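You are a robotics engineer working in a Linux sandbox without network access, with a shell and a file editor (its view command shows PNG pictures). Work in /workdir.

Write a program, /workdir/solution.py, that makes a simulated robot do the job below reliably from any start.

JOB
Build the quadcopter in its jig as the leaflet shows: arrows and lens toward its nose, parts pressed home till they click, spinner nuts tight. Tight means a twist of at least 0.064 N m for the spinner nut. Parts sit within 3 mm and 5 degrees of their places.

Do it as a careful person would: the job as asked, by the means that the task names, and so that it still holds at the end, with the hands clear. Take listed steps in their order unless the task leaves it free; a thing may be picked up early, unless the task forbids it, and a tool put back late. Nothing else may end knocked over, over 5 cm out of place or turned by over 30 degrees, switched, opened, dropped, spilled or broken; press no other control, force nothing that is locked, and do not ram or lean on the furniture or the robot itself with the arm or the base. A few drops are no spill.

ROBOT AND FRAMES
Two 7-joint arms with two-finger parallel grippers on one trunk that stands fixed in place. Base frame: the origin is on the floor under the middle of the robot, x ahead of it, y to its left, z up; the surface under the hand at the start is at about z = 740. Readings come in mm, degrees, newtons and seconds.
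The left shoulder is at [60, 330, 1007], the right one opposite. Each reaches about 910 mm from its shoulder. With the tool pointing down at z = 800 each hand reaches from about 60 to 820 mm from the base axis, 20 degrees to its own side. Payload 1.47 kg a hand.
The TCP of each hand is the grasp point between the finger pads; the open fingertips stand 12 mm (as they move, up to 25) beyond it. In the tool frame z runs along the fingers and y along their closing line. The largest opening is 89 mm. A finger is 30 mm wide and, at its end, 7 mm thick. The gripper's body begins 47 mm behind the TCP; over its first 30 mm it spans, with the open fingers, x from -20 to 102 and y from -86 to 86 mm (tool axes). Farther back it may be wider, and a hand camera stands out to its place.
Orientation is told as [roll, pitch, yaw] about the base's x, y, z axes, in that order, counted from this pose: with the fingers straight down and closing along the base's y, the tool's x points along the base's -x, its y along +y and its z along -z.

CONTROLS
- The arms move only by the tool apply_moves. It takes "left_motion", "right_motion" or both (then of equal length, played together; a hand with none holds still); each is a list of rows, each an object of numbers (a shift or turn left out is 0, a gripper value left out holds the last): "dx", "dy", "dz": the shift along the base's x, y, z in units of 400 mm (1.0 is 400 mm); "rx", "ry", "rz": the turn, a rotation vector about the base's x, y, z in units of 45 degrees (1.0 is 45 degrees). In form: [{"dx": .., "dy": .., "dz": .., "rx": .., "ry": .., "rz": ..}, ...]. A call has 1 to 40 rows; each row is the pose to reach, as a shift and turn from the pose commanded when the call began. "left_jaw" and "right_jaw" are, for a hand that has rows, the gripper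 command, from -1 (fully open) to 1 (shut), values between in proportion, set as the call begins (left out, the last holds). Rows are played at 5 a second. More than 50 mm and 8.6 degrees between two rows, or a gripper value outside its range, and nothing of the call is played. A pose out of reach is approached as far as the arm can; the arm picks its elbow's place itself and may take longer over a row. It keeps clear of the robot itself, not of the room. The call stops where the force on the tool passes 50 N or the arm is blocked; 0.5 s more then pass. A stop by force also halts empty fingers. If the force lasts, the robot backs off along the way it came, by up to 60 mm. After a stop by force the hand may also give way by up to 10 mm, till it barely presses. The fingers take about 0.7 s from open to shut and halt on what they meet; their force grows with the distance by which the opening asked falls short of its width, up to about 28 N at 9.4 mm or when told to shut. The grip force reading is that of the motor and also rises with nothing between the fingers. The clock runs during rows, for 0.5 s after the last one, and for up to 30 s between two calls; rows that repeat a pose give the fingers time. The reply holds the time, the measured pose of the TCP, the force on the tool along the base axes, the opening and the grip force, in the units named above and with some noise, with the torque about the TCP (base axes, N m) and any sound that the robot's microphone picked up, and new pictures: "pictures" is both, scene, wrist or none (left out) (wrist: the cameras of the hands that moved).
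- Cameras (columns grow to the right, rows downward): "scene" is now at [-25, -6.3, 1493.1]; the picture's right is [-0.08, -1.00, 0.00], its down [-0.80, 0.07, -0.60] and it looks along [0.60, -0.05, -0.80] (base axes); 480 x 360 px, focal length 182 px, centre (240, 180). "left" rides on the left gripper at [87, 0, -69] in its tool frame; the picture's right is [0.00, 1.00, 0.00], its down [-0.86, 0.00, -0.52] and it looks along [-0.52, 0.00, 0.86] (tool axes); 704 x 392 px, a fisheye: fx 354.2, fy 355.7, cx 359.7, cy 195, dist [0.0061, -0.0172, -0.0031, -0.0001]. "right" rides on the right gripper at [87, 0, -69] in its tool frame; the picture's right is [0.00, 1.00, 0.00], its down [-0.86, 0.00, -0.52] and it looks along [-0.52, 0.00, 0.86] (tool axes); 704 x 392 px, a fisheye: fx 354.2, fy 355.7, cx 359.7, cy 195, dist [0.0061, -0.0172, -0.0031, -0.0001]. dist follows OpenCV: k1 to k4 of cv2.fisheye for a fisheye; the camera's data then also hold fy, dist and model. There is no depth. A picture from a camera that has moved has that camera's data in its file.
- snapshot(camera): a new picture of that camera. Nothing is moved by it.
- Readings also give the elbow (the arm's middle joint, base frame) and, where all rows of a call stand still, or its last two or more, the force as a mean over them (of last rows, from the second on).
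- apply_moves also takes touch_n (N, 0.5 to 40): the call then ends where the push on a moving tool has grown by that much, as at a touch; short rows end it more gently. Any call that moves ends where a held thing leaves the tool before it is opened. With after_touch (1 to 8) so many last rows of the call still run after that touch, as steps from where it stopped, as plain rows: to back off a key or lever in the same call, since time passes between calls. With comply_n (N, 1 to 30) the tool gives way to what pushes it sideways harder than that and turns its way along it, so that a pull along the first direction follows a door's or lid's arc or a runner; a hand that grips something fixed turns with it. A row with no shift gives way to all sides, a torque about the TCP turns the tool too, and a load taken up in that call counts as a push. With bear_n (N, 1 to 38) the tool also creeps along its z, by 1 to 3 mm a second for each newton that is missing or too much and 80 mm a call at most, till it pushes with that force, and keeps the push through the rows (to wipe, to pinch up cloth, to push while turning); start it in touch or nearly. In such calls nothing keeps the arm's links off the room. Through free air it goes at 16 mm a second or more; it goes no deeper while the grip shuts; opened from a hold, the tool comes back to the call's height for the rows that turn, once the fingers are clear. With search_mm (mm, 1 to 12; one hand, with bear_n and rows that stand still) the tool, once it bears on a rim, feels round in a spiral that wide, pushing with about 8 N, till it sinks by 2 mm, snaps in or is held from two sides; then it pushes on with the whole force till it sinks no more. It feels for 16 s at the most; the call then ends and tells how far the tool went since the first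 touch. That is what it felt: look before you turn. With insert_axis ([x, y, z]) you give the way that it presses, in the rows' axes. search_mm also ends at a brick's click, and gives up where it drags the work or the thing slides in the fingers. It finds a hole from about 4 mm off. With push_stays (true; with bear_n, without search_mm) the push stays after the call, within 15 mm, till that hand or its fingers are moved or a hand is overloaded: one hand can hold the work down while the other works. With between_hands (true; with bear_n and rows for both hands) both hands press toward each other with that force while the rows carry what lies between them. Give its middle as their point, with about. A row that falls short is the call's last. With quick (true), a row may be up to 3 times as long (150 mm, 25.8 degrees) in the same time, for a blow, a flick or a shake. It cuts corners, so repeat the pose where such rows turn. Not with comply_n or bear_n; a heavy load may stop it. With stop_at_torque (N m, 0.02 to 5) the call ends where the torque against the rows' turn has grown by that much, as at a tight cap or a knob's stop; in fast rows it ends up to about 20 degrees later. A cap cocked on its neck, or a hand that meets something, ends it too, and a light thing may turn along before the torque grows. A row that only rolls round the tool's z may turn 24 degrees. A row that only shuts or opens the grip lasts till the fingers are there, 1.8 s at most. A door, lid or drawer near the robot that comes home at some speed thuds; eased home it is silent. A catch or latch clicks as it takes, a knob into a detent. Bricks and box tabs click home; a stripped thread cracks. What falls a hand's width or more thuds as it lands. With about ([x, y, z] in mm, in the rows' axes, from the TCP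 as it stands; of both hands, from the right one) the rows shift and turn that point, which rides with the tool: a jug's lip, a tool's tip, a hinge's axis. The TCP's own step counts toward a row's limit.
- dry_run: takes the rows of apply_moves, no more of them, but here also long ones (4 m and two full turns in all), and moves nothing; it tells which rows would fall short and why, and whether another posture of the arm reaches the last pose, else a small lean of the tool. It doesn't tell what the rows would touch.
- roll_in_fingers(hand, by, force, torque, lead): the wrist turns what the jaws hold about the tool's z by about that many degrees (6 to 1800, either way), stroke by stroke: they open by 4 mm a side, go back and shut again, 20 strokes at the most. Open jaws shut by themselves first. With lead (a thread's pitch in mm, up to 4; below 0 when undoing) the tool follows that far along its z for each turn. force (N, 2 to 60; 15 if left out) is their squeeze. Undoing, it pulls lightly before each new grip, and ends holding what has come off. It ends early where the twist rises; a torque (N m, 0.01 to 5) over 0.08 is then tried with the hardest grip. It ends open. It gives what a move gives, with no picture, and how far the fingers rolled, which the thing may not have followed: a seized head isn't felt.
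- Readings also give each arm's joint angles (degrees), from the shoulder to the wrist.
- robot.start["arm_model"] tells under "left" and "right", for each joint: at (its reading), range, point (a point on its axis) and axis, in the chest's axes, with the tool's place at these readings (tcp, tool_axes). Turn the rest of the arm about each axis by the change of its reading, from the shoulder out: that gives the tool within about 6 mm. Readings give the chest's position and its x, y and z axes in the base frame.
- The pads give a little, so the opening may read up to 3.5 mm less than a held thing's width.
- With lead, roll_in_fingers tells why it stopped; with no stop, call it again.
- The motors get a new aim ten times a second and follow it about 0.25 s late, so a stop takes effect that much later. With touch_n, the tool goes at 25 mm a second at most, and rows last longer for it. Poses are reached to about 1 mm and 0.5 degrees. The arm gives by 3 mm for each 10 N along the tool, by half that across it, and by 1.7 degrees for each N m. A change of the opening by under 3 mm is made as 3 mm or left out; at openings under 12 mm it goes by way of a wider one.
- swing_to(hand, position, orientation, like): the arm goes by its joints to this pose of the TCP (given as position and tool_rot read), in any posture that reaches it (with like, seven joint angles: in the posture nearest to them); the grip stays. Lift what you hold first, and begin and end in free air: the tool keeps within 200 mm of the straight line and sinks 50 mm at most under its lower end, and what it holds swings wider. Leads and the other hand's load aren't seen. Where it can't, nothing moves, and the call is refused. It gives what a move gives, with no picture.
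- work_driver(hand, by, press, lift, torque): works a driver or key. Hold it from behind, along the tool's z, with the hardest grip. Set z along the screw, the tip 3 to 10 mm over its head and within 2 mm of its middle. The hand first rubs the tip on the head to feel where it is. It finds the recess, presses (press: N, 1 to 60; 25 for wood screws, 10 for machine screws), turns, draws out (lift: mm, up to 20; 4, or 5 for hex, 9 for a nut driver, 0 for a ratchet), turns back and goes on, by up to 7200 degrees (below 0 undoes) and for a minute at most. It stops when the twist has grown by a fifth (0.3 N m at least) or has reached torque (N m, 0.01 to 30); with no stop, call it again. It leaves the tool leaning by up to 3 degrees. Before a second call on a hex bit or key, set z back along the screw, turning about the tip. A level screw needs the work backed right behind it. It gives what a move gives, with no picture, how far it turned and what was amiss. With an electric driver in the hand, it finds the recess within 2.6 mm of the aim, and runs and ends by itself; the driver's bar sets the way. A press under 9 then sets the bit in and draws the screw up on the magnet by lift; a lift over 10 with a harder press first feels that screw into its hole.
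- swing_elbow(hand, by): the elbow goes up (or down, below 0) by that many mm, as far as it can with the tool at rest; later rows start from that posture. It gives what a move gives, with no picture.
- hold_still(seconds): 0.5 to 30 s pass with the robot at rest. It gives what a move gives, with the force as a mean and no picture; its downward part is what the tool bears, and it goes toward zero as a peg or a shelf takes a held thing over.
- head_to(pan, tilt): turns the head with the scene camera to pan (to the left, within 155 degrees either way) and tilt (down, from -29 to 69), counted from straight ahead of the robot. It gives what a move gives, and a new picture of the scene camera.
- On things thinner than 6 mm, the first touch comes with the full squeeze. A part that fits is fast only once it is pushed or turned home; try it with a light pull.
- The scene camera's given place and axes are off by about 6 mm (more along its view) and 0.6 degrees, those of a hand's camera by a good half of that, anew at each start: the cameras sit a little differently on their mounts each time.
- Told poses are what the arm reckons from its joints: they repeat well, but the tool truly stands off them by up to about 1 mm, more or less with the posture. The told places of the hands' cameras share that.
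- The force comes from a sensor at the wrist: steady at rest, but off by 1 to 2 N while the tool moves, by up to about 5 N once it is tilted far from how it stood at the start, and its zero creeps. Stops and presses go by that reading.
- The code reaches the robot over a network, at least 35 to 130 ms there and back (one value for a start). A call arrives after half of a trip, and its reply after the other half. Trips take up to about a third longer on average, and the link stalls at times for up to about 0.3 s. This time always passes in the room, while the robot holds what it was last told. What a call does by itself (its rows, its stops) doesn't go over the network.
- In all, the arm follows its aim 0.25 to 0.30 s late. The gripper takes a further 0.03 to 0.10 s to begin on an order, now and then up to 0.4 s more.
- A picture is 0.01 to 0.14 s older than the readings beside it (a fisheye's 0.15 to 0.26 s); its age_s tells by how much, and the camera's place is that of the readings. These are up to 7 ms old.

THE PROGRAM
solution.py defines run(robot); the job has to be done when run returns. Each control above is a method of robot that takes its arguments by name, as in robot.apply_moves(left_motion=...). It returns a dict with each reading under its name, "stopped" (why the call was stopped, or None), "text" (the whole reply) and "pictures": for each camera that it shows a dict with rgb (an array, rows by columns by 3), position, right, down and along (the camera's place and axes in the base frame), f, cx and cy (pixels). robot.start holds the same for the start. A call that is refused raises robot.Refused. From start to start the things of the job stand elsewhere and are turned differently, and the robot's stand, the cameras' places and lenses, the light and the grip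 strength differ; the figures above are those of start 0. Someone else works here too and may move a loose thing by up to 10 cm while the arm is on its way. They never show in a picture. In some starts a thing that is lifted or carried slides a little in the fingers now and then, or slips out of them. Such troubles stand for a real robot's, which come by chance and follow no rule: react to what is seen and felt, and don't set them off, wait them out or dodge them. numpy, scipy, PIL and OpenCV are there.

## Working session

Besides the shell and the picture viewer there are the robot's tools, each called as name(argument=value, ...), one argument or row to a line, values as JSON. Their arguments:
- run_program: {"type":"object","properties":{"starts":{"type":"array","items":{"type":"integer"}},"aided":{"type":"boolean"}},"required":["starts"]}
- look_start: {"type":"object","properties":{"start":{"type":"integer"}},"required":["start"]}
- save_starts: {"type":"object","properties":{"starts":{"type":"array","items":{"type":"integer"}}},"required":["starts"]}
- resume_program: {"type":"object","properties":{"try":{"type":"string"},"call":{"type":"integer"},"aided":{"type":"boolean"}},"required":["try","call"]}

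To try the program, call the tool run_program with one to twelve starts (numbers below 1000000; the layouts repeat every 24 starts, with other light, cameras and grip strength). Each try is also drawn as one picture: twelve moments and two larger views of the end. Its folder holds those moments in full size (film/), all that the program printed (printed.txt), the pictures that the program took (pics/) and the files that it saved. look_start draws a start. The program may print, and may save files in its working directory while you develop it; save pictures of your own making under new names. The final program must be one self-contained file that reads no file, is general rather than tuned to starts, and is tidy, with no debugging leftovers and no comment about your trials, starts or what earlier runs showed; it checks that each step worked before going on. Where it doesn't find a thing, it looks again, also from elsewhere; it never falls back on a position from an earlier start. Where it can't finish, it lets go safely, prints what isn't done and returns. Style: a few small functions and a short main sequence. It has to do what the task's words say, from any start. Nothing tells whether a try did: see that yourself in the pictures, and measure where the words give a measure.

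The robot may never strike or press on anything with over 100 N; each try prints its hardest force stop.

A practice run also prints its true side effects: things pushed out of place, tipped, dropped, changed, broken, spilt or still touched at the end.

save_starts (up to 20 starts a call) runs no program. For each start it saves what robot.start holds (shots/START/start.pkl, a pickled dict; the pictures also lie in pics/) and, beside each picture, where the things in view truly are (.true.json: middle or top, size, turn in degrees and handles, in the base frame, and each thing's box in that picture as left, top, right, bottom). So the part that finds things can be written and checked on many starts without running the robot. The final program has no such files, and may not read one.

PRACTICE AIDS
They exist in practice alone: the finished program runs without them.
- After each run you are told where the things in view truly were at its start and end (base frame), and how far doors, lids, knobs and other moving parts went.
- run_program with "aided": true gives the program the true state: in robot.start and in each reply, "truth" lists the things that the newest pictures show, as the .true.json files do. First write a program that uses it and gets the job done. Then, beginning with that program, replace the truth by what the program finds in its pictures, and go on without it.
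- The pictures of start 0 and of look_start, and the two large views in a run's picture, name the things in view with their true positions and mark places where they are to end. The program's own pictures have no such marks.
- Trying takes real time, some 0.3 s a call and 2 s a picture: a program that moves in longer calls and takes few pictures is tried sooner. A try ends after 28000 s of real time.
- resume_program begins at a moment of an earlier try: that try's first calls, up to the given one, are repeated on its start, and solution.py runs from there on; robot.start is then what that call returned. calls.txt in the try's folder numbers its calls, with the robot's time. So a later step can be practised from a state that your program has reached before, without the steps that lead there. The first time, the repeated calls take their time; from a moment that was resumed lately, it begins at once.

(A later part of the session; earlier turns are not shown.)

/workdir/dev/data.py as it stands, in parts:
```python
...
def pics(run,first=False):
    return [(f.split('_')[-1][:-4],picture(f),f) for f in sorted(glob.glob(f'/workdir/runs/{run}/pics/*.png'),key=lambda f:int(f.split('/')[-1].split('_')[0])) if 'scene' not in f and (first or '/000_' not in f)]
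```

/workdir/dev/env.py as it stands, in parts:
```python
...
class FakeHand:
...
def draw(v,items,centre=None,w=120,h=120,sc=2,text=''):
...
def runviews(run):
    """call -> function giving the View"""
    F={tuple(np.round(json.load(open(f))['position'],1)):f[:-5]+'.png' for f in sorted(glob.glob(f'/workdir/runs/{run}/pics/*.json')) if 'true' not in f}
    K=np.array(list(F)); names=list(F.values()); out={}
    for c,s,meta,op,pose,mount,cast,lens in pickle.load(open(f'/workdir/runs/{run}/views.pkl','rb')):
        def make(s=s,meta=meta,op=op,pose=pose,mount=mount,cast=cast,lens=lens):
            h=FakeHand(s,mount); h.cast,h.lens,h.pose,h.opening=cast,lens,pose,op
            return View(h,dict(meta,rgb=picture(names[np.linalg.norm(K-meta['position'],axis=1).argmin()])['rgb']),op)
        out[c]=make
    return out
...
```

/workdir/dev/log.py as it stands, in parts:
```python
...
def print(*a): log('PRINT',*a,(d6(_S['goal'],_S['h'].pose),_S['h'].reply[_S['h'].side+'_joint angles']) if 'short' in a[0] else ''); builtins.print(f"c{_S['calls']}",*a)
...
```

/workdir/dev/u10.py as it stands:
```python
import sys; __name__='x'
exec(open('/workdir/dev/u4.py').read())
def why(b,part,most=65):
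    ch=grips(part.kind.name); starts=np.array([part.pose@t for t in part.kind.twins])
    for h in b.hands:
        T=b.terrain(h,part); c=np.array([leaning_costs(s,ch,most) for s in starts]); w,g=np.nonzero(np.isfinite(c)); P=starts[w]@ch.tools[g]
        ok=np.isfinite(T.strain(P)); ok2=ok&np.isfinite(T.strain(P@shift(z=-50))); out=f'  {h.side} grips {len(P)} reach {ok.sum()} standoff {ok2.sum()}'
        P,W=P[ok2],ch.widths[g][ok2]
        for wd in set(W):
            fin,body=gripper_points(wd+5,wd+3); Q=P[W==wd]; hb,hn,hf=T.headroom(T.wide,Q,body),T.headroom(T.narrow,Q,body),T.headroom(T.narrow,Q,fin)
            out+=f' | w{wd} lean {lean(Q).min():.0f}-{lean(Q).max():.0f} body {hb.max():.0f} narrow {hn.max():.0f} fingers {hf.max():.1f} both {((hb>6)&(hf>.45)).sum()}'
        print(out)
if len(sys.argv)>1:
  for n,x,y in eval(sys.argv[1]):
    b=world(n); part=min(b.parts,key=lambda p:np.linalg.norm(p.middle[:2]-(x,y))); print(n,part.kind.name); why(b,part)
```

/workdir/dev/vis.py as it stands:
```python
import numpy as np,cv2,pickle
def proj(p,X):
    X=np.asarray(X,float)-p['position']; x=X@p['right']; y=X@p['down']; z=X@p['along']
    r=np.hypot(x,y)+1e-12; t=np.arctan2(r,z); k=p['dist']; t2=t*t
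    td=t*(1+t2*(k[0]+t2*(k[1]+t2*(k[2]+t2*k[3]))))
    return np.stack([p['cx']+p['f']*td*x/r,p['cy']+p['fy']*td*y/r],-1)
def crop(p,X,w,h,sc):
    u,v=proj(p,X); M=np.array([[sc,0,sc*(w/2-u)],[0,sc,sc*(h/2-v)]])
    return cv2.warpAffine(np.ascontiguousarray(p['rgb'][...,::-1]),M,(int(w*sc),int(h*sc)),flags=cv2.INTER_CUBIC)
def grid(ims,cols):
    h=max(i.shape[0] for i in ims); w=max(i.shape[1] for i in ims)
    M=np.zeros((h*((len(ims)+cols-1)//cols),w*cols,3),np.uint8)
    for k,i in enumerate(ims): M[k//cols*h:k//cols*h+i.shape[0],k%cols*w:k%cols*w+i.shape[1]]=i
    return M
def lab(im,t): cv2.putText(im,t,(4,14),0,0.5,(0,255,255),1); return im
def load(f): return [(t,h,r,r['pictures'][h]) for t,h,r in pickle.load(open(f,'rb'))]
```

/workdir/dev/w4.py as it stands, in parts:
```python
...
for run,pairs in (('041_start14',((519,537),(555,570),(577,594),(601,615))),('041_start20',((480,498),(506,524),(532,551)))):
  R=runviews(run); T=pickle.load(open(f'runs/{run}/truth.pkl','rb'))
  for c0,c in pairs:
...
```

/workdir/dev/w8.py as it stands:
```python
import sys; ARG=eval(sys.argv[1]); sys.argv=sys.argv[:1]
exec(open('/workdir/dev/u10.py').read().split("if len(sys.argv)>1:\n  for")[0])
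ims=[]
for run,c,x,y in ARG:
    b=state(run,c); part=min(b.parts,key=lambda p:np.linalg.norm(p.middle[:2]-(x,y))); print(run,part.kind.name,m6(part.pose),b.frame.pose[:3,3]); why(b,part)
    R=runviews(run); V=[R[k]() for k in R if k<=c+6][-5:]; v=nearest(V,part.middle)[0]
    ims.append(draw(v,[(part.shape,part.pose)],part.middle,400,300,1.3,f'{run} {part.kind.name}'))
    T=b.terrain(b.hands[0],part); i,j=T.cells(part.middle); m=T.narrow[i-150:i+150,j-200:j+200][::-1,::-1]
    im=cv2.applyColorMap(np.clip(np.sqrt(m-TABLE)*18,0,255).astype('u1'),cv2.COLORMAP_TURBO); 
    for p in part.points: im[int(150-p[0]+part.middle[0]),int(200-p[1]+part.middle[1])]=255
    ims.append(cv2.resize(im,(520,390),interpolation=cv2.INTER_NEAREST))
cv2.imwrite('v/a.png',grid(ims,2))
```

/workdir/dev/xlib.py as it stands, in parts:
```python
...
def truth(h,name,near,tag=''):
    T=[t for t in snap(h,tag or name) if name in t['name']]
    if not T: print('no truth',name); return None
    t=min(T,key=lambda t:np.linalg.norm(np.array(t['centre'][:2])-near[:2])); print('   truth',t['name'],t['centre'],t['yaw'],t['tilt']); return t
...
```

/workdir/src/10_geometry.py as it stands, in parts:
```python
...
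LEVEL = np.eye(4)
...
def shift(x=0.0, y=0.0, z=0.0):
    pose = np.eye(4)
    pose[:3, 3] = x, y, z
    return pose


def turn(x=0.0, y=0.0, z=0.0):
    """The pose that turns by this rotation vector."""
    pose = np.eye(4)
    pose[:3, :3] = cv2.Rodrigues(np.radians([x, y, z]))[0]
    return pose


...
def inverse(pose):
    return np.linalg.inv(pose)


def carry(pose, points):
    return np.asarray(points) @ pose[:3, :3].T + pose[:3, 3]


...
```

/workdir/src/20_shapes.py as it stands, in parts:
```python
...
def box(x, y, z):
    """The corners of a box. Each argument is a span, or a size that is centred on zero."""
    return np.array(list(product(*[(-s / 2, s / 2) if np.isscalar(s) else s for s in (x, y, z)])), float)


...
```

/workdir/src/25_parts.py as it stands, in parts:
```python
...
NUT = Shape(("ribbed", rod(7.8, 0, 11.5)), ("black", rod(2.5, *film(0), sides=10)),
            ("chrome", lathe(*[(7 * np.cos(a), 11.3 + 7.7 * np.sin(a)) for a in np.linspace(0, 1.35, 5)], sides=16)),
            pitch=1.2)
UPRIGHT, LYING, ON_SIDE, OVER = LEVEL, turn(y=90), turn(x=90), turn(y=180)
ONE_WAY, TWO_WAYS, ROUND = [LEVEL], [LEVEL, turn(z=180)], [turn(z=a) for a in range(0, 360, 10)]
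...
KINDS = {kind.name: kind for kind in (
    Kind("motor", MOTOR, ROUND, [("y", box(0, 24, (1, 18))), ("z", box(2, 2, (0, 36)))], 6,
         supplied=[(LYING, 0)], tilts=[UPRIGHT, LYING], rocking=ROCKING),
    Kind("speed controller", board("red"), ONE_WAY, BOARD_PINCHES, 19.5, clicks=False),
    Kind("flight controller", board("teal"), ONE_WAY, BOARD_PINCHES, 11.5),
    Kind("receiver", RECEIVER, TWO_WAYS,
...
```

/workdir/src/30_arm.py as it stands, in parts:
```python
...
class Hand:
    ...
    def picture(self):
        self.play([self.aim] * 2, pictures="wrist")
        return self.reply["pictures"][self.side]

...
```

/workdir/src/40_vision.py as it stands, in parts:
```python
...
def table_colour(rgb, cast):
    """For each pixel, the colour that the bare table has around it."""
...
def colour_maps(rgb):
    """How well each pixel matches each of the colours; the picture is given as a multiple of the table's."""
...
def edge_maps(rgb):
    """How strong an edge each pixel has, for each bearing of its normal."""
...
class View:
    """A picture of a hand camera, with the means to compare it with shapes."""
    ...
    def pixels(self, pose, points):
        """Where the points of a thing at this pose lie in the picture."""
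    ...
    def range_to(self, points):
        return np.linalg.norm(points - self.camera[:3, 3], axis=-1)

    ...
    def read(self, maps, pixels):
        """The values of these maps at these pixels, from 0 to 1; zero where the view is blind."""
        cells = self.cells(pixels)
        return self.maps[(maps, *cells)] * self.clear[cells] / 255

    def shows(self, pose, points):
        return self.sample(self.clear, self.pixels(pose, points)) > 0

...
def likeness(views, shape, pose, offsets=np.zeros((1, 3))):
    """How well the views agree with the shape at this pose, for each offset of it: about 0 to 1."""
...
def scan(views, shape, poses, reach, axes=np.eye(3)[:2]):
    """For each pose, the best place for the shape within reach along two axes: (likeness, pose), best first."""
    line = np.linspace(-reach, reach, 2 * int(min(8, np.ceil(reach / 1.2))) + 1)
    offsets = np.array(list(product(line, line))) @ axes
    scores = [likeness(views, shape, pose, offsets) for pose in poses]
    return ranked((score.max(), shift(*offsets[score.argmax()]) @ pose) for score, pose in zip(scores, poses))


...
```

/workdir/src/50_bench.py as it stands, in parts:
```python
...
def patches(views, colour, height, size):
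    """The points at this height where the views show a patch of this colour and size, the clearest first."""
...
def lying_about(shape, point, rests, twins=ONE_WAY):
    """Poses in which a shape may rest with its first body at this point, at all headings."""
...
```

```bash
cd /workdir; dev/l 044_start63 440 462 190; grep -n "antenna" runs/044_start63/log.txt | head -5; rm -f v/a.png; python dev/w8.py "[('044_start63',452,600,280)]" | tail -30
```

```text
c441] feel False [554.3 -380.6 770.6] F[0.2 -0.9 -0.5] w31.6
c447] in hand [-1.2 -0.7 0 0 0.3 0 ] 0.43 rival 0.15 [655.3 -78.3 823.4] 
c449] feel True [656.9 -78.9 831.5] F[-0.7 -0.9 -0.8] w21.9
c450] heard snap
c451] press ((16, 20, 24), np.float64(-0.7)) {} True (15, np.float64(16.1)) [655.7 -79.5 828.5] F[2.5 0.7 1.7] w21.9
c453] PRINT Trying the antenna again: no way to grip it was found 
c458] examine True antenna@[842.1 -411.5 746.9] tilt86 0.74 
c458] PRINT Trying the antenna again: no way to grip it was found 
c462] examine True antenna@[842.3 -411.5 746.9] tilt86 0.74 
c462] PRINT Trying the antenna again: no way to grip it was found 
11:[174s c68]   examine True antenna@[ 842.4 -411.6  746.9] tilt86 0.68 
182:[880s c453] INSTALL antenna@[ 842.4 -411.6  746.9] tilt86 seat [-67.5   0.   58.5] call 451
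183:[880s c453] PRINT Trying the antenna again: no way to grip it was found. 
184:[889s c458]   examine True antenna@[ 842.1 -411.5  746.9] tilt86 0.74 
185:[889s c458] INSTALL antenna@[ 842.1 -411.5  746.9] tilt86 seat [-67.5   0.   58.5] call 456
044_start63 motor [ 548.65   -5.48  769.23   -0.03   -0.   -179.95] [614.7  -79.42 741.2 ]
  left grips 43632 reach 34670 standoff 32614 | w24.0 lean 0-60 body 55 narrow 69 fingers 6.4 both 8970
  right grips 43632 reach 35052 standoff 33016 | w24.0 lean 0-60 body 55 narrow 69 fingers 6.4 both 8864
```

```bash
cd /workdir; cat dev/u10.py | head -30; rm -f v/a.png; python dev/w8.py "[('044_start63',460,842,-411),('044_start65',940,611,-134),('044_start69',912,689,90)]" | tail -30
```

```text
import sys; __name__='x'
exec(open('/workdir/dev/u4.py').read())
def why(b,part,most=65):
    ch=grips(part.kind.name); starts=np.array([part.pose@t for t in part.kind.twins])
    for h in b.hands:
        T=b.terrain(h,part); c=np.array([leaning_costs(s,ch,most) for s in starts]); w,g=np.nonzero(np.isfinite(c)); P=starts[w]@ch.tools[g]
        ok=np.isfinite(T.strain(P)); ok2=ok&np.isfinite(T.strain(P@shift(z=-50))); out=f'  {h.side} grips {len(P)} reach {ok.sum()} standoff {ok2.sum()}'
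        P,W=P[ok2],ch.widths[g][ok2]
        for wd in set(W):
            fin,body=gripper_points(wd+5,wd+3); Q=P[W==wd]; hb,hn,hf=T.headroom(T.wide,Q,body),T.headroom(T.narrow,Q,body),T.headroom(T.narrow,Q,fin)
            out+=f' | w{wd} lean {lean(Q).min():.0f}-{lean(Q).max():.0f} body {hb.max():.0f} narrow {hn.max():.0f} fingers {hf.max():.1f} both {((hb>6)&(hf>.45)).sum()}'
        print(out)
if len(sys.argv)>1:
  for n,x,y in eval(sys.argv[1]):
    b=world(n); part=min(b.parts,key=lambda p:np.linalg.norm(p.middle[:2]-(x,y))); print(n,part.kind.name); why(b,part)
044_start63 antenna [ 831.72 -438.4   744.91  -50.93   74.72   54.61] [614.7  -79.42 741.2 ]
  left grips 2856 reach 0 standoff 0
  right grips 2856 reach 144 standoff 136 | w58.0 lean 20-60 body -65 narrow -51 fingers -44.9 both 0
044_start65 nut [ 602.97 -139.11  747.8   -27.36   86.95   27.36] [665.04 -29.09 741.06]
  left grips 6614 reach 1880 standoff 1822 | w19.0 lean 10-65 body -12 narrow -10 fingers -50.1 both 0 | w15.6 lean 0-60 body -11 narrow 7 fingers -28.5 both 0
  right grips 6614 reach 6453 standoff 6200 | w19.0 lean 0-65 body -2 narrow 27 fingers -49.1 both 0 | w15.6 lean 0-60 body 18 narrow 30 fingers -27.2 both 0
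044_start69 nut [ 689.53   83.44  752.86  -15.88  -38.05 -132.74] [614.95 120.08 740.46]
  left grips 31530 reach 19739 standoff 19051 | w19.0 lean 60-64 body -60 narrow -49 fingers -46.3 both 0 | w15.6 lean 3-66 body 1 narrow 4 fingers -34.8 both 0
  right grips 31530 reach 6757 standoff 6740 | w19.0 lean 58-64 body -47 narrow -38 fingers -46.0 both 0 | w15.6 lean 8-66 body -2 narrow 2 fingers -35.5 both 0
```

View /workdir/v/a.png

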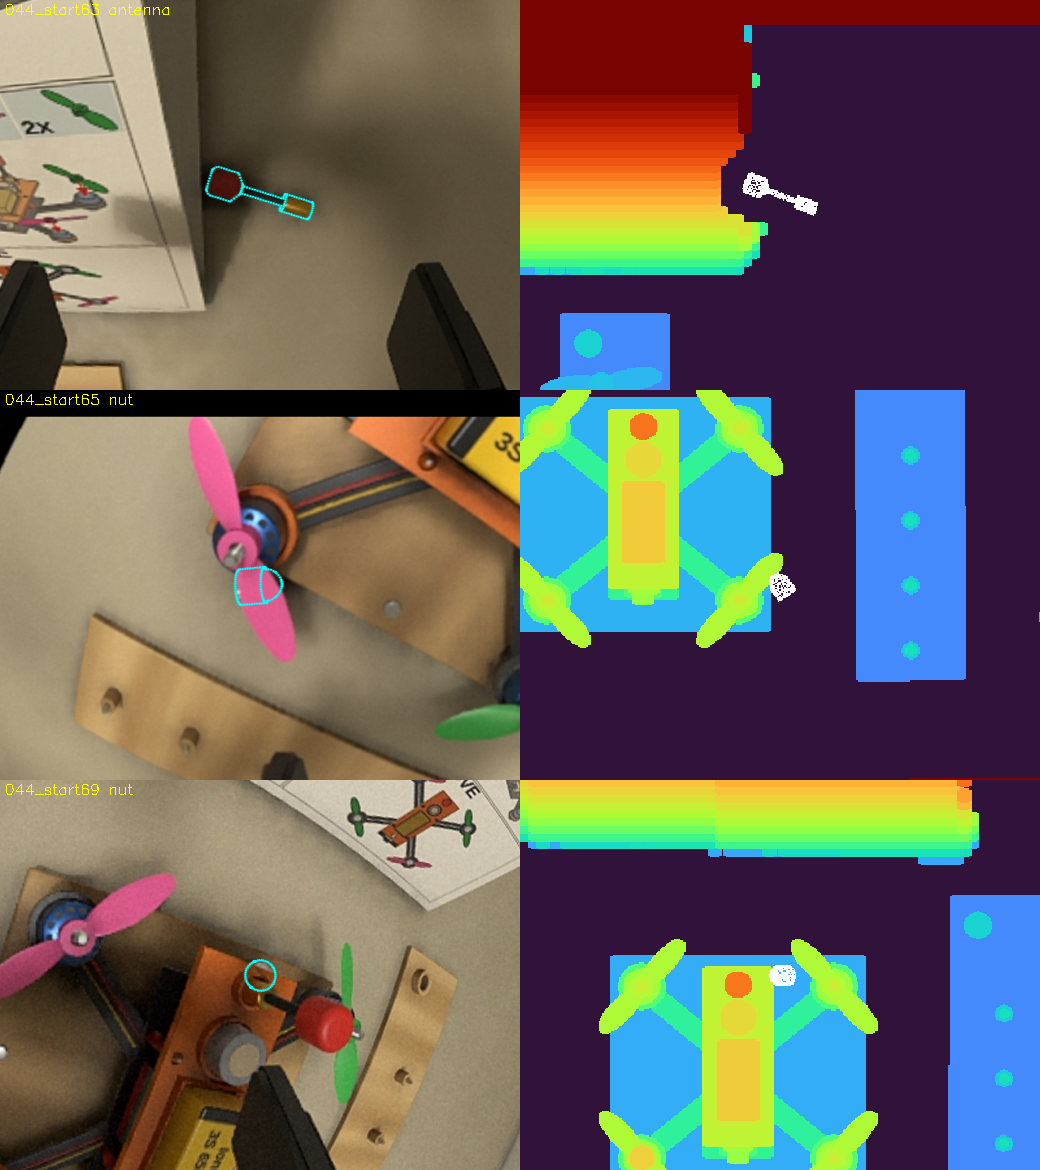

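```bash
cd /workdir; cat dev/u4.py; cat dev/w9.py; cat src/20_shapes.py | sed -n 1,114p; sed -n 1,106p src/10_geometry.py | grep -v '^$' | head -100
```

```text
exec(open('/workdir/dev/env.py').read())
def world(n):
    b=Builder.__new__(Builder); b.hands=[FakeHand(s) for s in SHOULDERS]
    for h in b.hands: h.home=shift(*SHOULDERS[h.side])@shift(290)@OUTWARD; h.aim=h.pose=h.home
    fr,rk,sky,parts=pickle.load(open(f'dev/world_{n}.pkl','rb')); sky=pickle.load(open(f'dev/sky_{n}.pkl','rb'))
    b.parts=[Thing(KINDS[k].shape,p,KINDS[k]) for k,p in parts]; b.frame=Thing(FRAME,fr); b.fixtures=[b.frame,Thing(JIG,fr),Thing(RACK,rk if abs(m6(inverse(fr)@rk)[1]-205)<8 else fr@shift(-4,205))]; b.clutter=sky; b.claim(*b.fixtures,*b.parts)
    area = np.vstack([thing.middle + box(200, 200, 0) for thing in b.parts]); b.bounds=np.vstack([area, b.frame.middle + box(500, 1140, 0)])
    return b
def desc(m,p):
    return f"{m.hand.side[0]}{lean(m.start@m.grip):.0f}>{lean(m.end@m.grip):.0f}c{m.cost:.1f}"
if __name__=='__main__':
  for n in map(int,sys.argv[1:]):
    b=world(n); t0=time.time(); line=f'{n}:'
    for part in b.parts:
        last = max(k for k, (name, _) in enumerate(SEATS) if name == part.kind.name)
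        earlier = [Thing(KINDS[name].shape, b.frame.pose @ seat) for name, seat in SEATS[:last]]
        if gap(part.middle, b.frame.points) < 110 and not b.plan_staging(part, LEVEL, more=earlier):
            m=b.plan_staging(part,LEVEL); line+=f' early {part.kind.name[:3]} {m is not None}'
            if m: part.pose=righted(m.end)
    for step in LEAFLET:
        free=list(step)
        while free:
            pairs = [(part, k) for part in b.parts for k, (name, _) in enumerate(free) if part.seat is None and part.kind.name == name]
            if not pairs: break
            part, k = min(pairs, key=lambda pair: distance(pair[0].pose, b.frame.pose @ free[pair[1]][1]) - 100 * pair[0].middle[2])
            seat = free.pop(k)[1]; line+=f' {part.kind.name[:3]}:'
            for k in range(3):
                m=b.plan_fitting(part,seat); fit=m is not None
                m=m or b.plan_staging(part,seat)
                if m is None: m=b.plan_staging(part,seat,margin=3); line+='TIGHT'
                if m is None: line+=f'NONE{part.middle.round()}'; break
                line+=(desc(m,part) if m.cost>2.5 else '')+('.' if fit else f'/{np.degrees(np.arccos(m.end[2,2])):.0f}')
                try:
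                    h=m.hand; h.opening=m.width+9; h.aim=h.home; plan_route(h,b.terrain(h),m.start@m.grip@shift(z=-50),np.zeros((0,3)))
                    h.opening=m.width; h.aim=raised(m.start@m.grip,25); plan_route(h,b.terrain(h,part),raised(m.end@m.grip,part.kind.entry+12),carry(inverse(m.grip),part.shape.surface[::4]))
                except Setback: line+='NOROUTE'
                part.pose=righted(m.end)
                if fit: break
            else: line+='STUCK'
            part.seat=seat; part.pose=b.frame.pose@seat
            if part.shape is NUT:
                ch=[]
                for hand in b.hands:
                    poses, terrain = stances(hand, carry(part.pose,6.5*UP), fingertips(NUT_WIDTH) - 4), b.terrain(hand, part)
                    costs = np.mean([terrain.cost(hand.side, poses @ turn(z=roll), NUT_WIDTH) for roll in range(-90,1,18)], 0) + (lean(poses) / 4) ** 2
                    ch.append((costs.min(),lean(poses[costs.argmin()]).round()))
                line+='T%.1f,%d'%min(ch)
    print(line,round(time.time()-t0),flush=True)
exec(open('/workdir/dev/env.py').read())
for run,c,x,y in [('042_start39',305,841,103),('042_start45',335,774,396),('042_start37',938,519,-195),('042_start43',865,522,-381)]:
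    b=state(run,c); part=min(b.parts,key=lambda p:np.linalg.norm(p.middle[:2]-(x,y))); t0=time.time()
    m=b.plan_staging(part,LEVEL); print(run,m and (m.hand.side,m.cost,lean(m.start@m.grip),(m.start@m.grip)[:3,2]))
    p=b.plan_pushing(part); print('  ',p and (p[0].side,p[1][:3,3],p[1][:3,2],p[1][:3,1],p[2]),part.middle,round(time.time()-t0,1))
for spots in SURVEYS:
    h=FakeHand('right'); h.home=shift(*SHOULDERS['right'])@shift(290)@OUTWARD
    P=[h.home]+[viewpoints(h, np.array([x, -y, TABLE]), [380], [0])[1] for x,y in spots]+[h.home]
    Q=joint_angles('right',np.array(P))[0]; print([outreach(np.linspace(a,b,20)).max().round() for a,b in pairwise(Q)])


# ---------------------------------------------------------------- shapes

def box(x, y, z):
    """The corners of a box. Each argument is a span, or a size that is centred on zero."""
    return np.array(list(product(*[(-s / 2, s / 2) if np.isscalar(s) else s for s in (x, y, z)])), float)


def lathe(*profile, x=0.0, y=0.0, sides=24):
    """The corners of a round body, from pairs of radius and height."""
    around = np.arange(sides) * 2 * np.pi / sides
    return np.array([(x + r * np.cos(a), y + r * np.sin(a), z) for r, z in profile for a in around])


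def rod(radius, z0, z1, **where):
    return lathe((radius, z0), (radius, z1), **where)


def film(z):
    """The span of a mark that is painted on a face at this height."""
    return z - 0.2, z + 0.2


def along(a, b, pitch):
    n = max(1, round(np.linalg.norm(b - a) / pitch))
    return a + (b - a) * ((np.arange(n) + 0.5) / n)[:, None]


class Solid:
    """A convex body of one colour. One without a colour only hides things and stands in the way."""

    def __init__(self, colour, corners):
        self.colour, self.hull = colour, ConvexHull(corners)
        self.corners = corners[self.hull.vertices]
        self.planes = np.unique(self.hull.equations.round(6), axis=0)
        self.middle = (corners.min(0) + corners.max(0)) / 2
        self.radius = np.linalg.norm(corners - self.middle, axis=1).max()
        self.painted = self.hull.volume < 0.21 * self.hull.area

    def edges(self, pitch):
        """Points along the edges, each with its tangent, the normals of its two faces and the way inward."""
        hull = self.hull
        for i, (corners, others) in enumerate(zip(hull.simplices, hull.neighbors)):
            for k, j in enumerate(others):
                n, m = hull.equations[i, :3], hull.equations[j, :3]
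                if j > i and n @ m < 0.9999:
                    a, b = hull.points[np.delete(corners, k)]
                    if np.linalg.norm(b - a) > 0.5:
                        yield from ((p, unit(b - a), n, m, unit(self.middle - p)) for p in along(a, b, pitch))

    def skin(self, pitch):
        """Points spread evenly over the surface, each with its normal."""
        a, b, c = self.hull.points[self.hull.simplices].transpose(1, 0, 2)
        area = np.cumsum(np.linalg.norm(np.cross(b - a, c - a), axis=1) / 2)
        k = np.arange(max(8, int(area[-1] / pitch ** 2))) + 0.5
        face = np.searchsorted(area, k / len(k) * area[-1])
        u, v = np.sqrt(k * 0.7549 % 1)[:, None], (k * 0.5698 % 1)[:, None]
        return np.stack([a[face] * (1 - u) + b[face] * u * (1 - v) + c[face] * u * v, self.hull.equations[face, :3]], 1)

    def hides(self, eye, points):
        """Which of the points lie behind or within this body, seen from the eye."""
        ray, to = points - eye, self.middle - eye
        hidden = (ray @ to) ** 2 > (to @ to - self.radius ** 2) * (ray * ray).sum(1)
        if hidden.any():
            rate = ray[hidden] @ self.planes[:, :3].T + 1e-9
            cut = -(self.planes[:, :3] @ eye + self.planes[:, 3] + 0.1) / rate
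            hidden[hidden] = np.where(rate < 0, cut, 0).max(1) < np.where(rate > 0, np.minimum(cut, 1), 1).min(1)
        return hidden

    def depth(self, points):
        """How far within this body the points lie; below zero outside it."""
        return -(points @ self.planes[:, :3].T + self.planes[:, 3]).max(-1)


class Shape:
    """A set of convex bodies, sampled to be compared with pictures and with the gripper."""

    def __init__(self, *bodies, pitch=1.5):
        self.solids = [Solid(*body) for body in bodies]
        self.corners = np.vstack([solid.corners for solid in self.solids])
        self.middle = (self.corners.min(0) + self.corners.max(0)) / 2
        self.radius = np.linalg.norm(self.corners - self.middle, axis=1).max()
        self.edges, self.edge_colours, self.painted = self.bare([np.array(list(s.edges(pitch))) for s in self.solids])
        self.skin, self.skin_colours, self.marks = self.bare([solid.skin(1.5 * pitch) for solid in self.solids])
        self.surface = np.vstack([self.edges[:, 0], self.skin[:, 0]])

    def bare(self, samples):
        """Those samples of the bodies that no other body covers, with their colours and whether they are paint."""
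        owner = np.repeat(np.arange(len(samples)), [len(rows) for rows in samples])
        rows = np.concatenate(samples)
        bare = np.all([(owner == k) | (solid.depth(rows[:, 0]) < 0.01) for k, solid in enumerate(self.solids)], 0)
        colours = np.array([COLOURS.index(solid.colour) if solid.colour else -1 for solid in self.solids])
        return rows[bare], colours[owner[bare]], np.array([solid.painted for solid in self.solids])[owner[bare]]

    def hides(self, eye, points):
        return np.any([solid.hides(eye, points) for solid in self.solids], 0)

    def outline(self, eye):
        """The edges that show from the eye: points, tangents, ways inward, colours, and whether the colour ends."""
        points, tangents, n, m, inward = self.edges.transpose(1, 0, 2)
        sight = unit(eye - points)
        a, b, sharp = dot(sight, n)[:, 0], dot(sight, m)[:, 0], dot(n, m) < 0.6
        shows = ((a * b < 0) | (sharp[:, 0] & (a > 0.15) & (b > 0.15))) & (self.edge_colours >= 0)
        shows[shows] = ~self.hides(eye, points[shows])
        tangents = np.where(sharp, tangents, unit(np.cross(n + m, sight)))
        return [rows[shows] for rows in (points, tangents, inward, self.edge_colours, (a * b < 0) | self.painted)]

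    def faces(self, eye):
        """The points of the skin that show from the eye, their normals, colours, and whether they belong to a mark."""
        points, normals = self.skin.transpose(1, 0, 2)
        shows = (dot(unit(eye - points), normals)[:, 0] > 0.3) & (self.skin_colours >= 0)
        shows[shows] = ~self.hides(eye, points[shows])
        return [rows[shows] for rows in (points, normals, self.skin_colours, self.marks)]
"""Builds the quadcopter in its jig, step by step as its leaflet shows.
Parts are found by fitting their shapes to the pictures of the hand cameras. Each one is picked up,
set down and taken again until it is upright and within reach, then fitted, pressed home and checked.
Lengths are in mm and angles in degrees. A pose is a 4 x 4 matrix.
"""
from collections import Counter, namedtuple
from contextlib import suppress
from copy import copy
from functools import cache, cached_property
from itertools import chain, pairwise, product
import cv2
import numpy as np
from scipy import ndimage
from scipy.spatial import ConvexHull, cKDTree
from scipy.spatial.transform import Rotation
TABLE = 740.0
UP = np.array([0.0, 0.0, 1.0])
LEVEL = np.eye(4)
# ---------------------------------------------------------------- poses
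def dot(u, v):
    return (u * v).sum(-1, keepdims=True)
def unit(v):
    return v / (np.sqrt(dot(v, v)) + 1e-12)
def shift(x=0.0, y=0.0, z=0.0):
    pose = np.eye(4)
    pose[:3, 3] = x, y, z
    return pose
def turn(x=0.0, y=0.0, z=0.0):
    """The pose that turns by this rotation vector."""
    pose = np.eye(4)
    pose[:3, :3] = cv2.Rodrigues(np.radians([x, y, z]))[0]
    return pose
def raised(pose, by):
    return shift(z=by) @ pose
def inverse(pose):
    return np.linalg.inv(pose)
def carry(pose, points):
    return np.asarray(points) @ pose[:3, :3].T + pose[:3, 3]
def turn_between(a, b):
    """The rotation vector, in base axes, that takes pose a to pose b."""
    return Rotation.from_matrix(b[:3, :3] @ a[:3, :3].T).as_rotvec(degrees=True)
def angle(u, v):
    return np.degrees(np.arccos(np.clip(unit(u) @ unit(v), -1, 1)))
def distance(a, b):
    return np.linalg.norm(a[:3, 3] - b[:3, 3])
def twist(a, b):
    return np.linalg.norm(turn_between(a, b))
def alike(poses, pose):
    """Which of the poses are turned within some 20 degrees of this one."""
    return (poses[:, :3, :3] * pose[:3, :3]).sum((1, 2)) > 2.88
def righted(pose):
    """Where something comes to rest that is let go at this pose: upright, unless it lies on its side or is upright already."""
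    axis, tilt = unit(np.cross(pose[:3, 2], UP)), angle(pose[:3, 2], UP)
    return shift(*pose[:2, 3], TABLE) @ turn(*axis * tilt) @ shift(*-pose[:3, 3]) @ pose if 10 < tilt < 50 else pose
def lean(poses):
    """How far tools lean from pointing straight down."""
    return np.degrees(np.arccos(np.clip(-poses[..., 2, 2], -1, 1)))
def heading(v):
    return np.degrees(np.arctan2(v[1], v[0]))
DOWN = turn(y=180)
def pose_of(position, orientation):
    pose = shift(*position)
    pose[:3, :3] = Rotation.from_euler("xyz", orientation, degrees=True).as_matrix()
    return pose @ DOWN
def orientation_of(pose):
    return Rotation.from_matrix((pose @ DOWN)[:3, :3]).as_euler("xyz", degrees=True)
```

```bash
cd /workdir; cat dev/data.py; for r in runs/*; do [ -f $r/truth.pkl ] && echo -n "$(basename $r):$(ls $r/pics/*.png | wc -l) "; done; echo; ls runs/044_start70 runs/044_start70/pics | grep -v state_ | head -20; python -c "
import pickle; T=pickle.load(open('runs/044_start70/truth.pkl','rb')); k=list(T)[20]; print(k,T[k][:2]); print(len(T))"; python -c "import sklearn; print(sklearn.__version__)"; df -h /workdir | tail -1
```

```text
import json,glob,cv2,numpy as np,pickle
def picture(png):
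    p=json.load(open(png[:-4]+'.json')); p={k:(np.array(v) if isinstance(v,list) else v) for k,v in p.items()}
    p['rgb']=np.ascontiguousarray(cv2.imread(png)[...,::-1]); return p
def pics(run,first=False):
    return [(f.split('_')[-1][:-4],picture(f),f) for f in sorted(glob.glob(f'/workdir/runs/{run}/pics/*.png'),key=lambda f:int(f.split('/')[-1].split('_')[0])) if 'scene' not in f and (first or '/000_' not in f)]
033_start0:118 033_start2:32 033_start3:103 033_start4:339 034_start0:364 034_start3:79 035_start0:70 035_start3:54 036_start0:63 036_start1:50 040_start12:25 040_start14:25 040_start15:41 040_start19:22 040_start20:23 040_start22:25 041_start12:8 041_start13:79 041_start14:186 041_start15:20 041_start20:122 042_start36:3 042_start37:153 042_start39:67 042_start40:98 042_start41:19 042_start42:53 042_start43:97 042_start45:68 044_start60:106 044_start61:133 044_start63:90 044_start65:180 044_start66:131 044_start67:106 044_start69:209 044_start70:110 
runs/044_start70:
calls.txt
film
film.png
log.txt
pics
printed.txt
solution.py
truth.pkl
views.pkl

runs/044_start70/pics:
000_left.json
000_left.png
000_right.json
000_right.png
000_scene.json
000_scene.png
006_left.json
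006_left.png
116 [{'name': 'green propeller', 'centre': [525.0, -124.0, 750.0], 'size': [89.0, 13.0, 8.0], 'yaw': -91.0, 'tilt': 0, 'foot_top_z': [746.0, 754.0]}, {'name': 'pink propeller', 'centre': [597.0, -126.0, 750.0], 'size': [89.0, 13.0, 8.0], 'yaw': -91.0, 'tilt': 0, 'foot_top_z': [746.0, 754.0]}]
99
/dev/vda        252G  3.5G   78G   5% /Traceback (most recent call last):
  File "<string>", line 1, in <module>
    import sklearn; print(sklearn.__version__)
    ^^^^^^^^^^^^^^
ModuleNotFoundError: No module named 'sklearn'
```

```bash
cd /workdir; cat > dev/nd.py <<'E'
# collects crops of nuts (positives) and of look-alikes (negatives)
import sys; RUNS=sys.argv[1:]; sys.argv=sys.argv[:1]
exec(open('/workdir/dev/env.py').read())
os.makedirs('dev/nd',exist_ok=True)
def crop(v,p,ratio):
    u=v.pixels(LEVEL,p); r=int(np.clip(354*26/v.range_to(p),26,64)); x0,y0=int(max(0,u[0]-r)),int(max(0,u[1]-r)); sl=np.s_[y0:int(u[1]+r),x0:int(u[0]+r)]
    pic={k:v.picture[k] for k in ('f','fy','dist')}; pic['cx']=v.picture['cx']-x0; pic['cy']=v.picture['cy']-y0
    return dict(pic=pic,camera=v.camera,rgb=v.rgb[sl].astype('f2'),ratio=ratio[sl].astype('f2'),clear=v.clear[sl].copy())
def truepose(t):
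    c=np.array(t['centre'],float)
    if abs(t['tilt']-90)<3:
        if c[2]<749: c[2]=747.8
        return shift(*c)@turn(z=t['yaw'])@LYING@shift(z=-9.5)
    if t['tilt']<3:
        if c[2]<751: c[2]=749.5
        return shift(*c)@shift(z=-9.5)
rng=np.random.default_rng(0); KN=KINDS['nut']
for run in RUNS:
    if os.path.exists(f'dev/nd/{run}.pkl'): continue
    T=pickle.load(open(f'runs/{run}/truth.pkl','rb')); R=runviews(run); out=[]
    if not R: continue
    calls=[c for c in R if T.get(c)]
    if not calls: continue
    H={}
    for c,s,meta,op,pose,mount,cast,lens in pickle.load(open(f'runs/{run}/views.pkl','rb')):
        h=FakeHand(s,mount); h.cast,h.lens=cast,lens; H[s]=h
    items=[(c,R[c],T[c]) for c in calls]
    n=int(run.split('start')[1])
    if int(run[:3])>=41:
        first=[t for t in T[calls[0]]]
        for k,(s,p,f) in enumerate(pics(run)[:8]):
            if s in H: items.append((-k,lambda s=s,p=p:View(H[s],p,89),sum([T[c] for c in calls[:6]],[])))
    seen=set()
    for c,make,tr in items:
        v=make(); tool=v.told@inverse(v.hand.lens); ratio=None
        nuts={tuple(t['centre']):t for t in tr if 'nut' in t['name']}
        for key,t in nuts.items():
            p=np.array(key,float); pose=truepose(t)
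            if pose is None or np.linalg.norm(p-tool[:3,3])<45 or v.range_to(p)>470 or v.shows(LEVEL,p+box(24,24,20)).mean()<1: continue
            if v.range_to(p)>260 and c>0 and rng.random()>0.25: continue
            if p[2]>765 and rng.random()>0.4: continue
            if ratio is None: ratio=v.rgb/table_colour(v.rgb,v.hand.cast)
            out.append(dict(crop(v,p,ratio),run=run,call=c,pose=pose,point=p))
        if c<=0 or rng.random()<0.3:
            sp=patches([v],'ribbed',12,6)[:60]; sp=[s for s in sp if v.shows(LEVEL,s+box(24,24,20)).mean()==1 and v.range_to(s)<470 and all(np.linalg.norm(v.pixels(LEVEL,s)-v.pixels(LEVEL,np.array(k,float)))>354*22/v.range_to(s) for k in nuts)]
            sc=[(scan([v],NUT,lying_about(NUT,s,[(LYING,0),(UPRIGHT,0)],ROUND)[::2],5)[0],s) for s in sp[:30]]
            for (score,pose),s in sorted(sc,key=lambda r:-r[0][0])[:3]:
                if ratio is None: ratio=v.rgb/table_colour(v.rgb,v.hand.cast)
                p=carry(pose,NUT.middle); out.append(dict(crop(v,p,ratio),run=run,call=c,pose=None,point=p,score=score))
    pickle.dump(out,open(f'dev/nd/{run}.pkl','wb')); print(run,sum(o['pose'] is not None for o in out),len(out),flush=True)
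E
time (python dev/nd.py 044_start60 044_start61 044_start63 044_start65 041_start14 041_start20 042_start37 042_start39 033_start0 033_start3 040_start15 040_start19 041_start13 & python dev/nd.py 044_start66 044_start67 044_start69 044_start70 042_start40 042_start42 042_start43 042_start45 036_start1 033_start2 034_start0 040_start12 040_start22; wait) 2>&1 | tail -40
```

```text
044_start60 40 136
044_start66 66 186
044_start61 80 166
044_start67 50 132
044_start63 35 119
044_start69 65 201
044_start65 92 231
044_start70 64 167
042_start40 59 171
041_start14 75 229
042_start42 20 68
041_start20 68 179
042_start43 28 121
042_start45 29 109
042_start37 137 290
036_start1 18 51
033_start2 9 32
042_start39 35 98
033_start0 48 131
033_start3 12 78
040_start15 5 17
034_start0 68 260
040_start19 4 13
040_start12 6 21
040_start22 7 16
041_start13 35 137
real	4m25.490s
user	8m13.346s
sys	0m4.967s
```

```bash
cd /workdir; cat > dev/nl.py <<'E'
exec(open('/workdir/dev/env.py').read())
class Crop(View):
    def __init__(s,d):
        s.d=d; s.picture=d['pic']; s.rgb=d['rgb'].astype('f'); s.clear=d['clear']; s.size=np.array(s.clear.shape[::-1]); s.ratio=d['ratio'].astype('f')
    @property
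    def camera(s): return s.d['camera']
    @cached_property
    def maps(s): return np.array([(255*l).astype('u1') for l in chain(colour_maps(s.ratio),edge_maps(s.rgb))])*s.clear
D=sum([pickle.load(open(f,'rb')) for f in sorted(glob.glob('/workdir/dev/nd/*.pkl'))],[])
POS=[d for d in D if d['pose'] is not None]; NEG=sorted([d for d in D if d['pose'] is None],key=lambda d:-d['score'])
def show(d,pose=None,text='',px=120):
    v=Crop(d); v.picture=dict(v.picture,rgb=np.clip(v.rgb,0,255).astype('u1')); w=int(354*34/v.range_to(d['point']))
    return cv2.resize(draw(v,[(NUT,pose)] if pose is not None else [],d['point'],w,w,px/w,text),(px,px))
E
cat > dev/n2.py <<'E'
exec(open('/workdir/dev/nl.py').read())
rng=np.random.default_rng(1); print(len(POS),len(NEG))
ims=[show(POS[k],None,f"{Crop(POS[k]).range_to(POS[k]['point']):.0f} {likeness([Crop(POS[k])],NUT,POS[k]['pose'])[0]:.2f}") for k in rng.choice(len(POS),60,replace=False)]+[show(d,None,f"N{d['score']:.2f}") for d in NEG[:360:15]]
cv2.imwrite('v/a.png',grid(ims,12))
E
rm -f v/a.png; python dev/n2.py
```

```text
1155 2204
```

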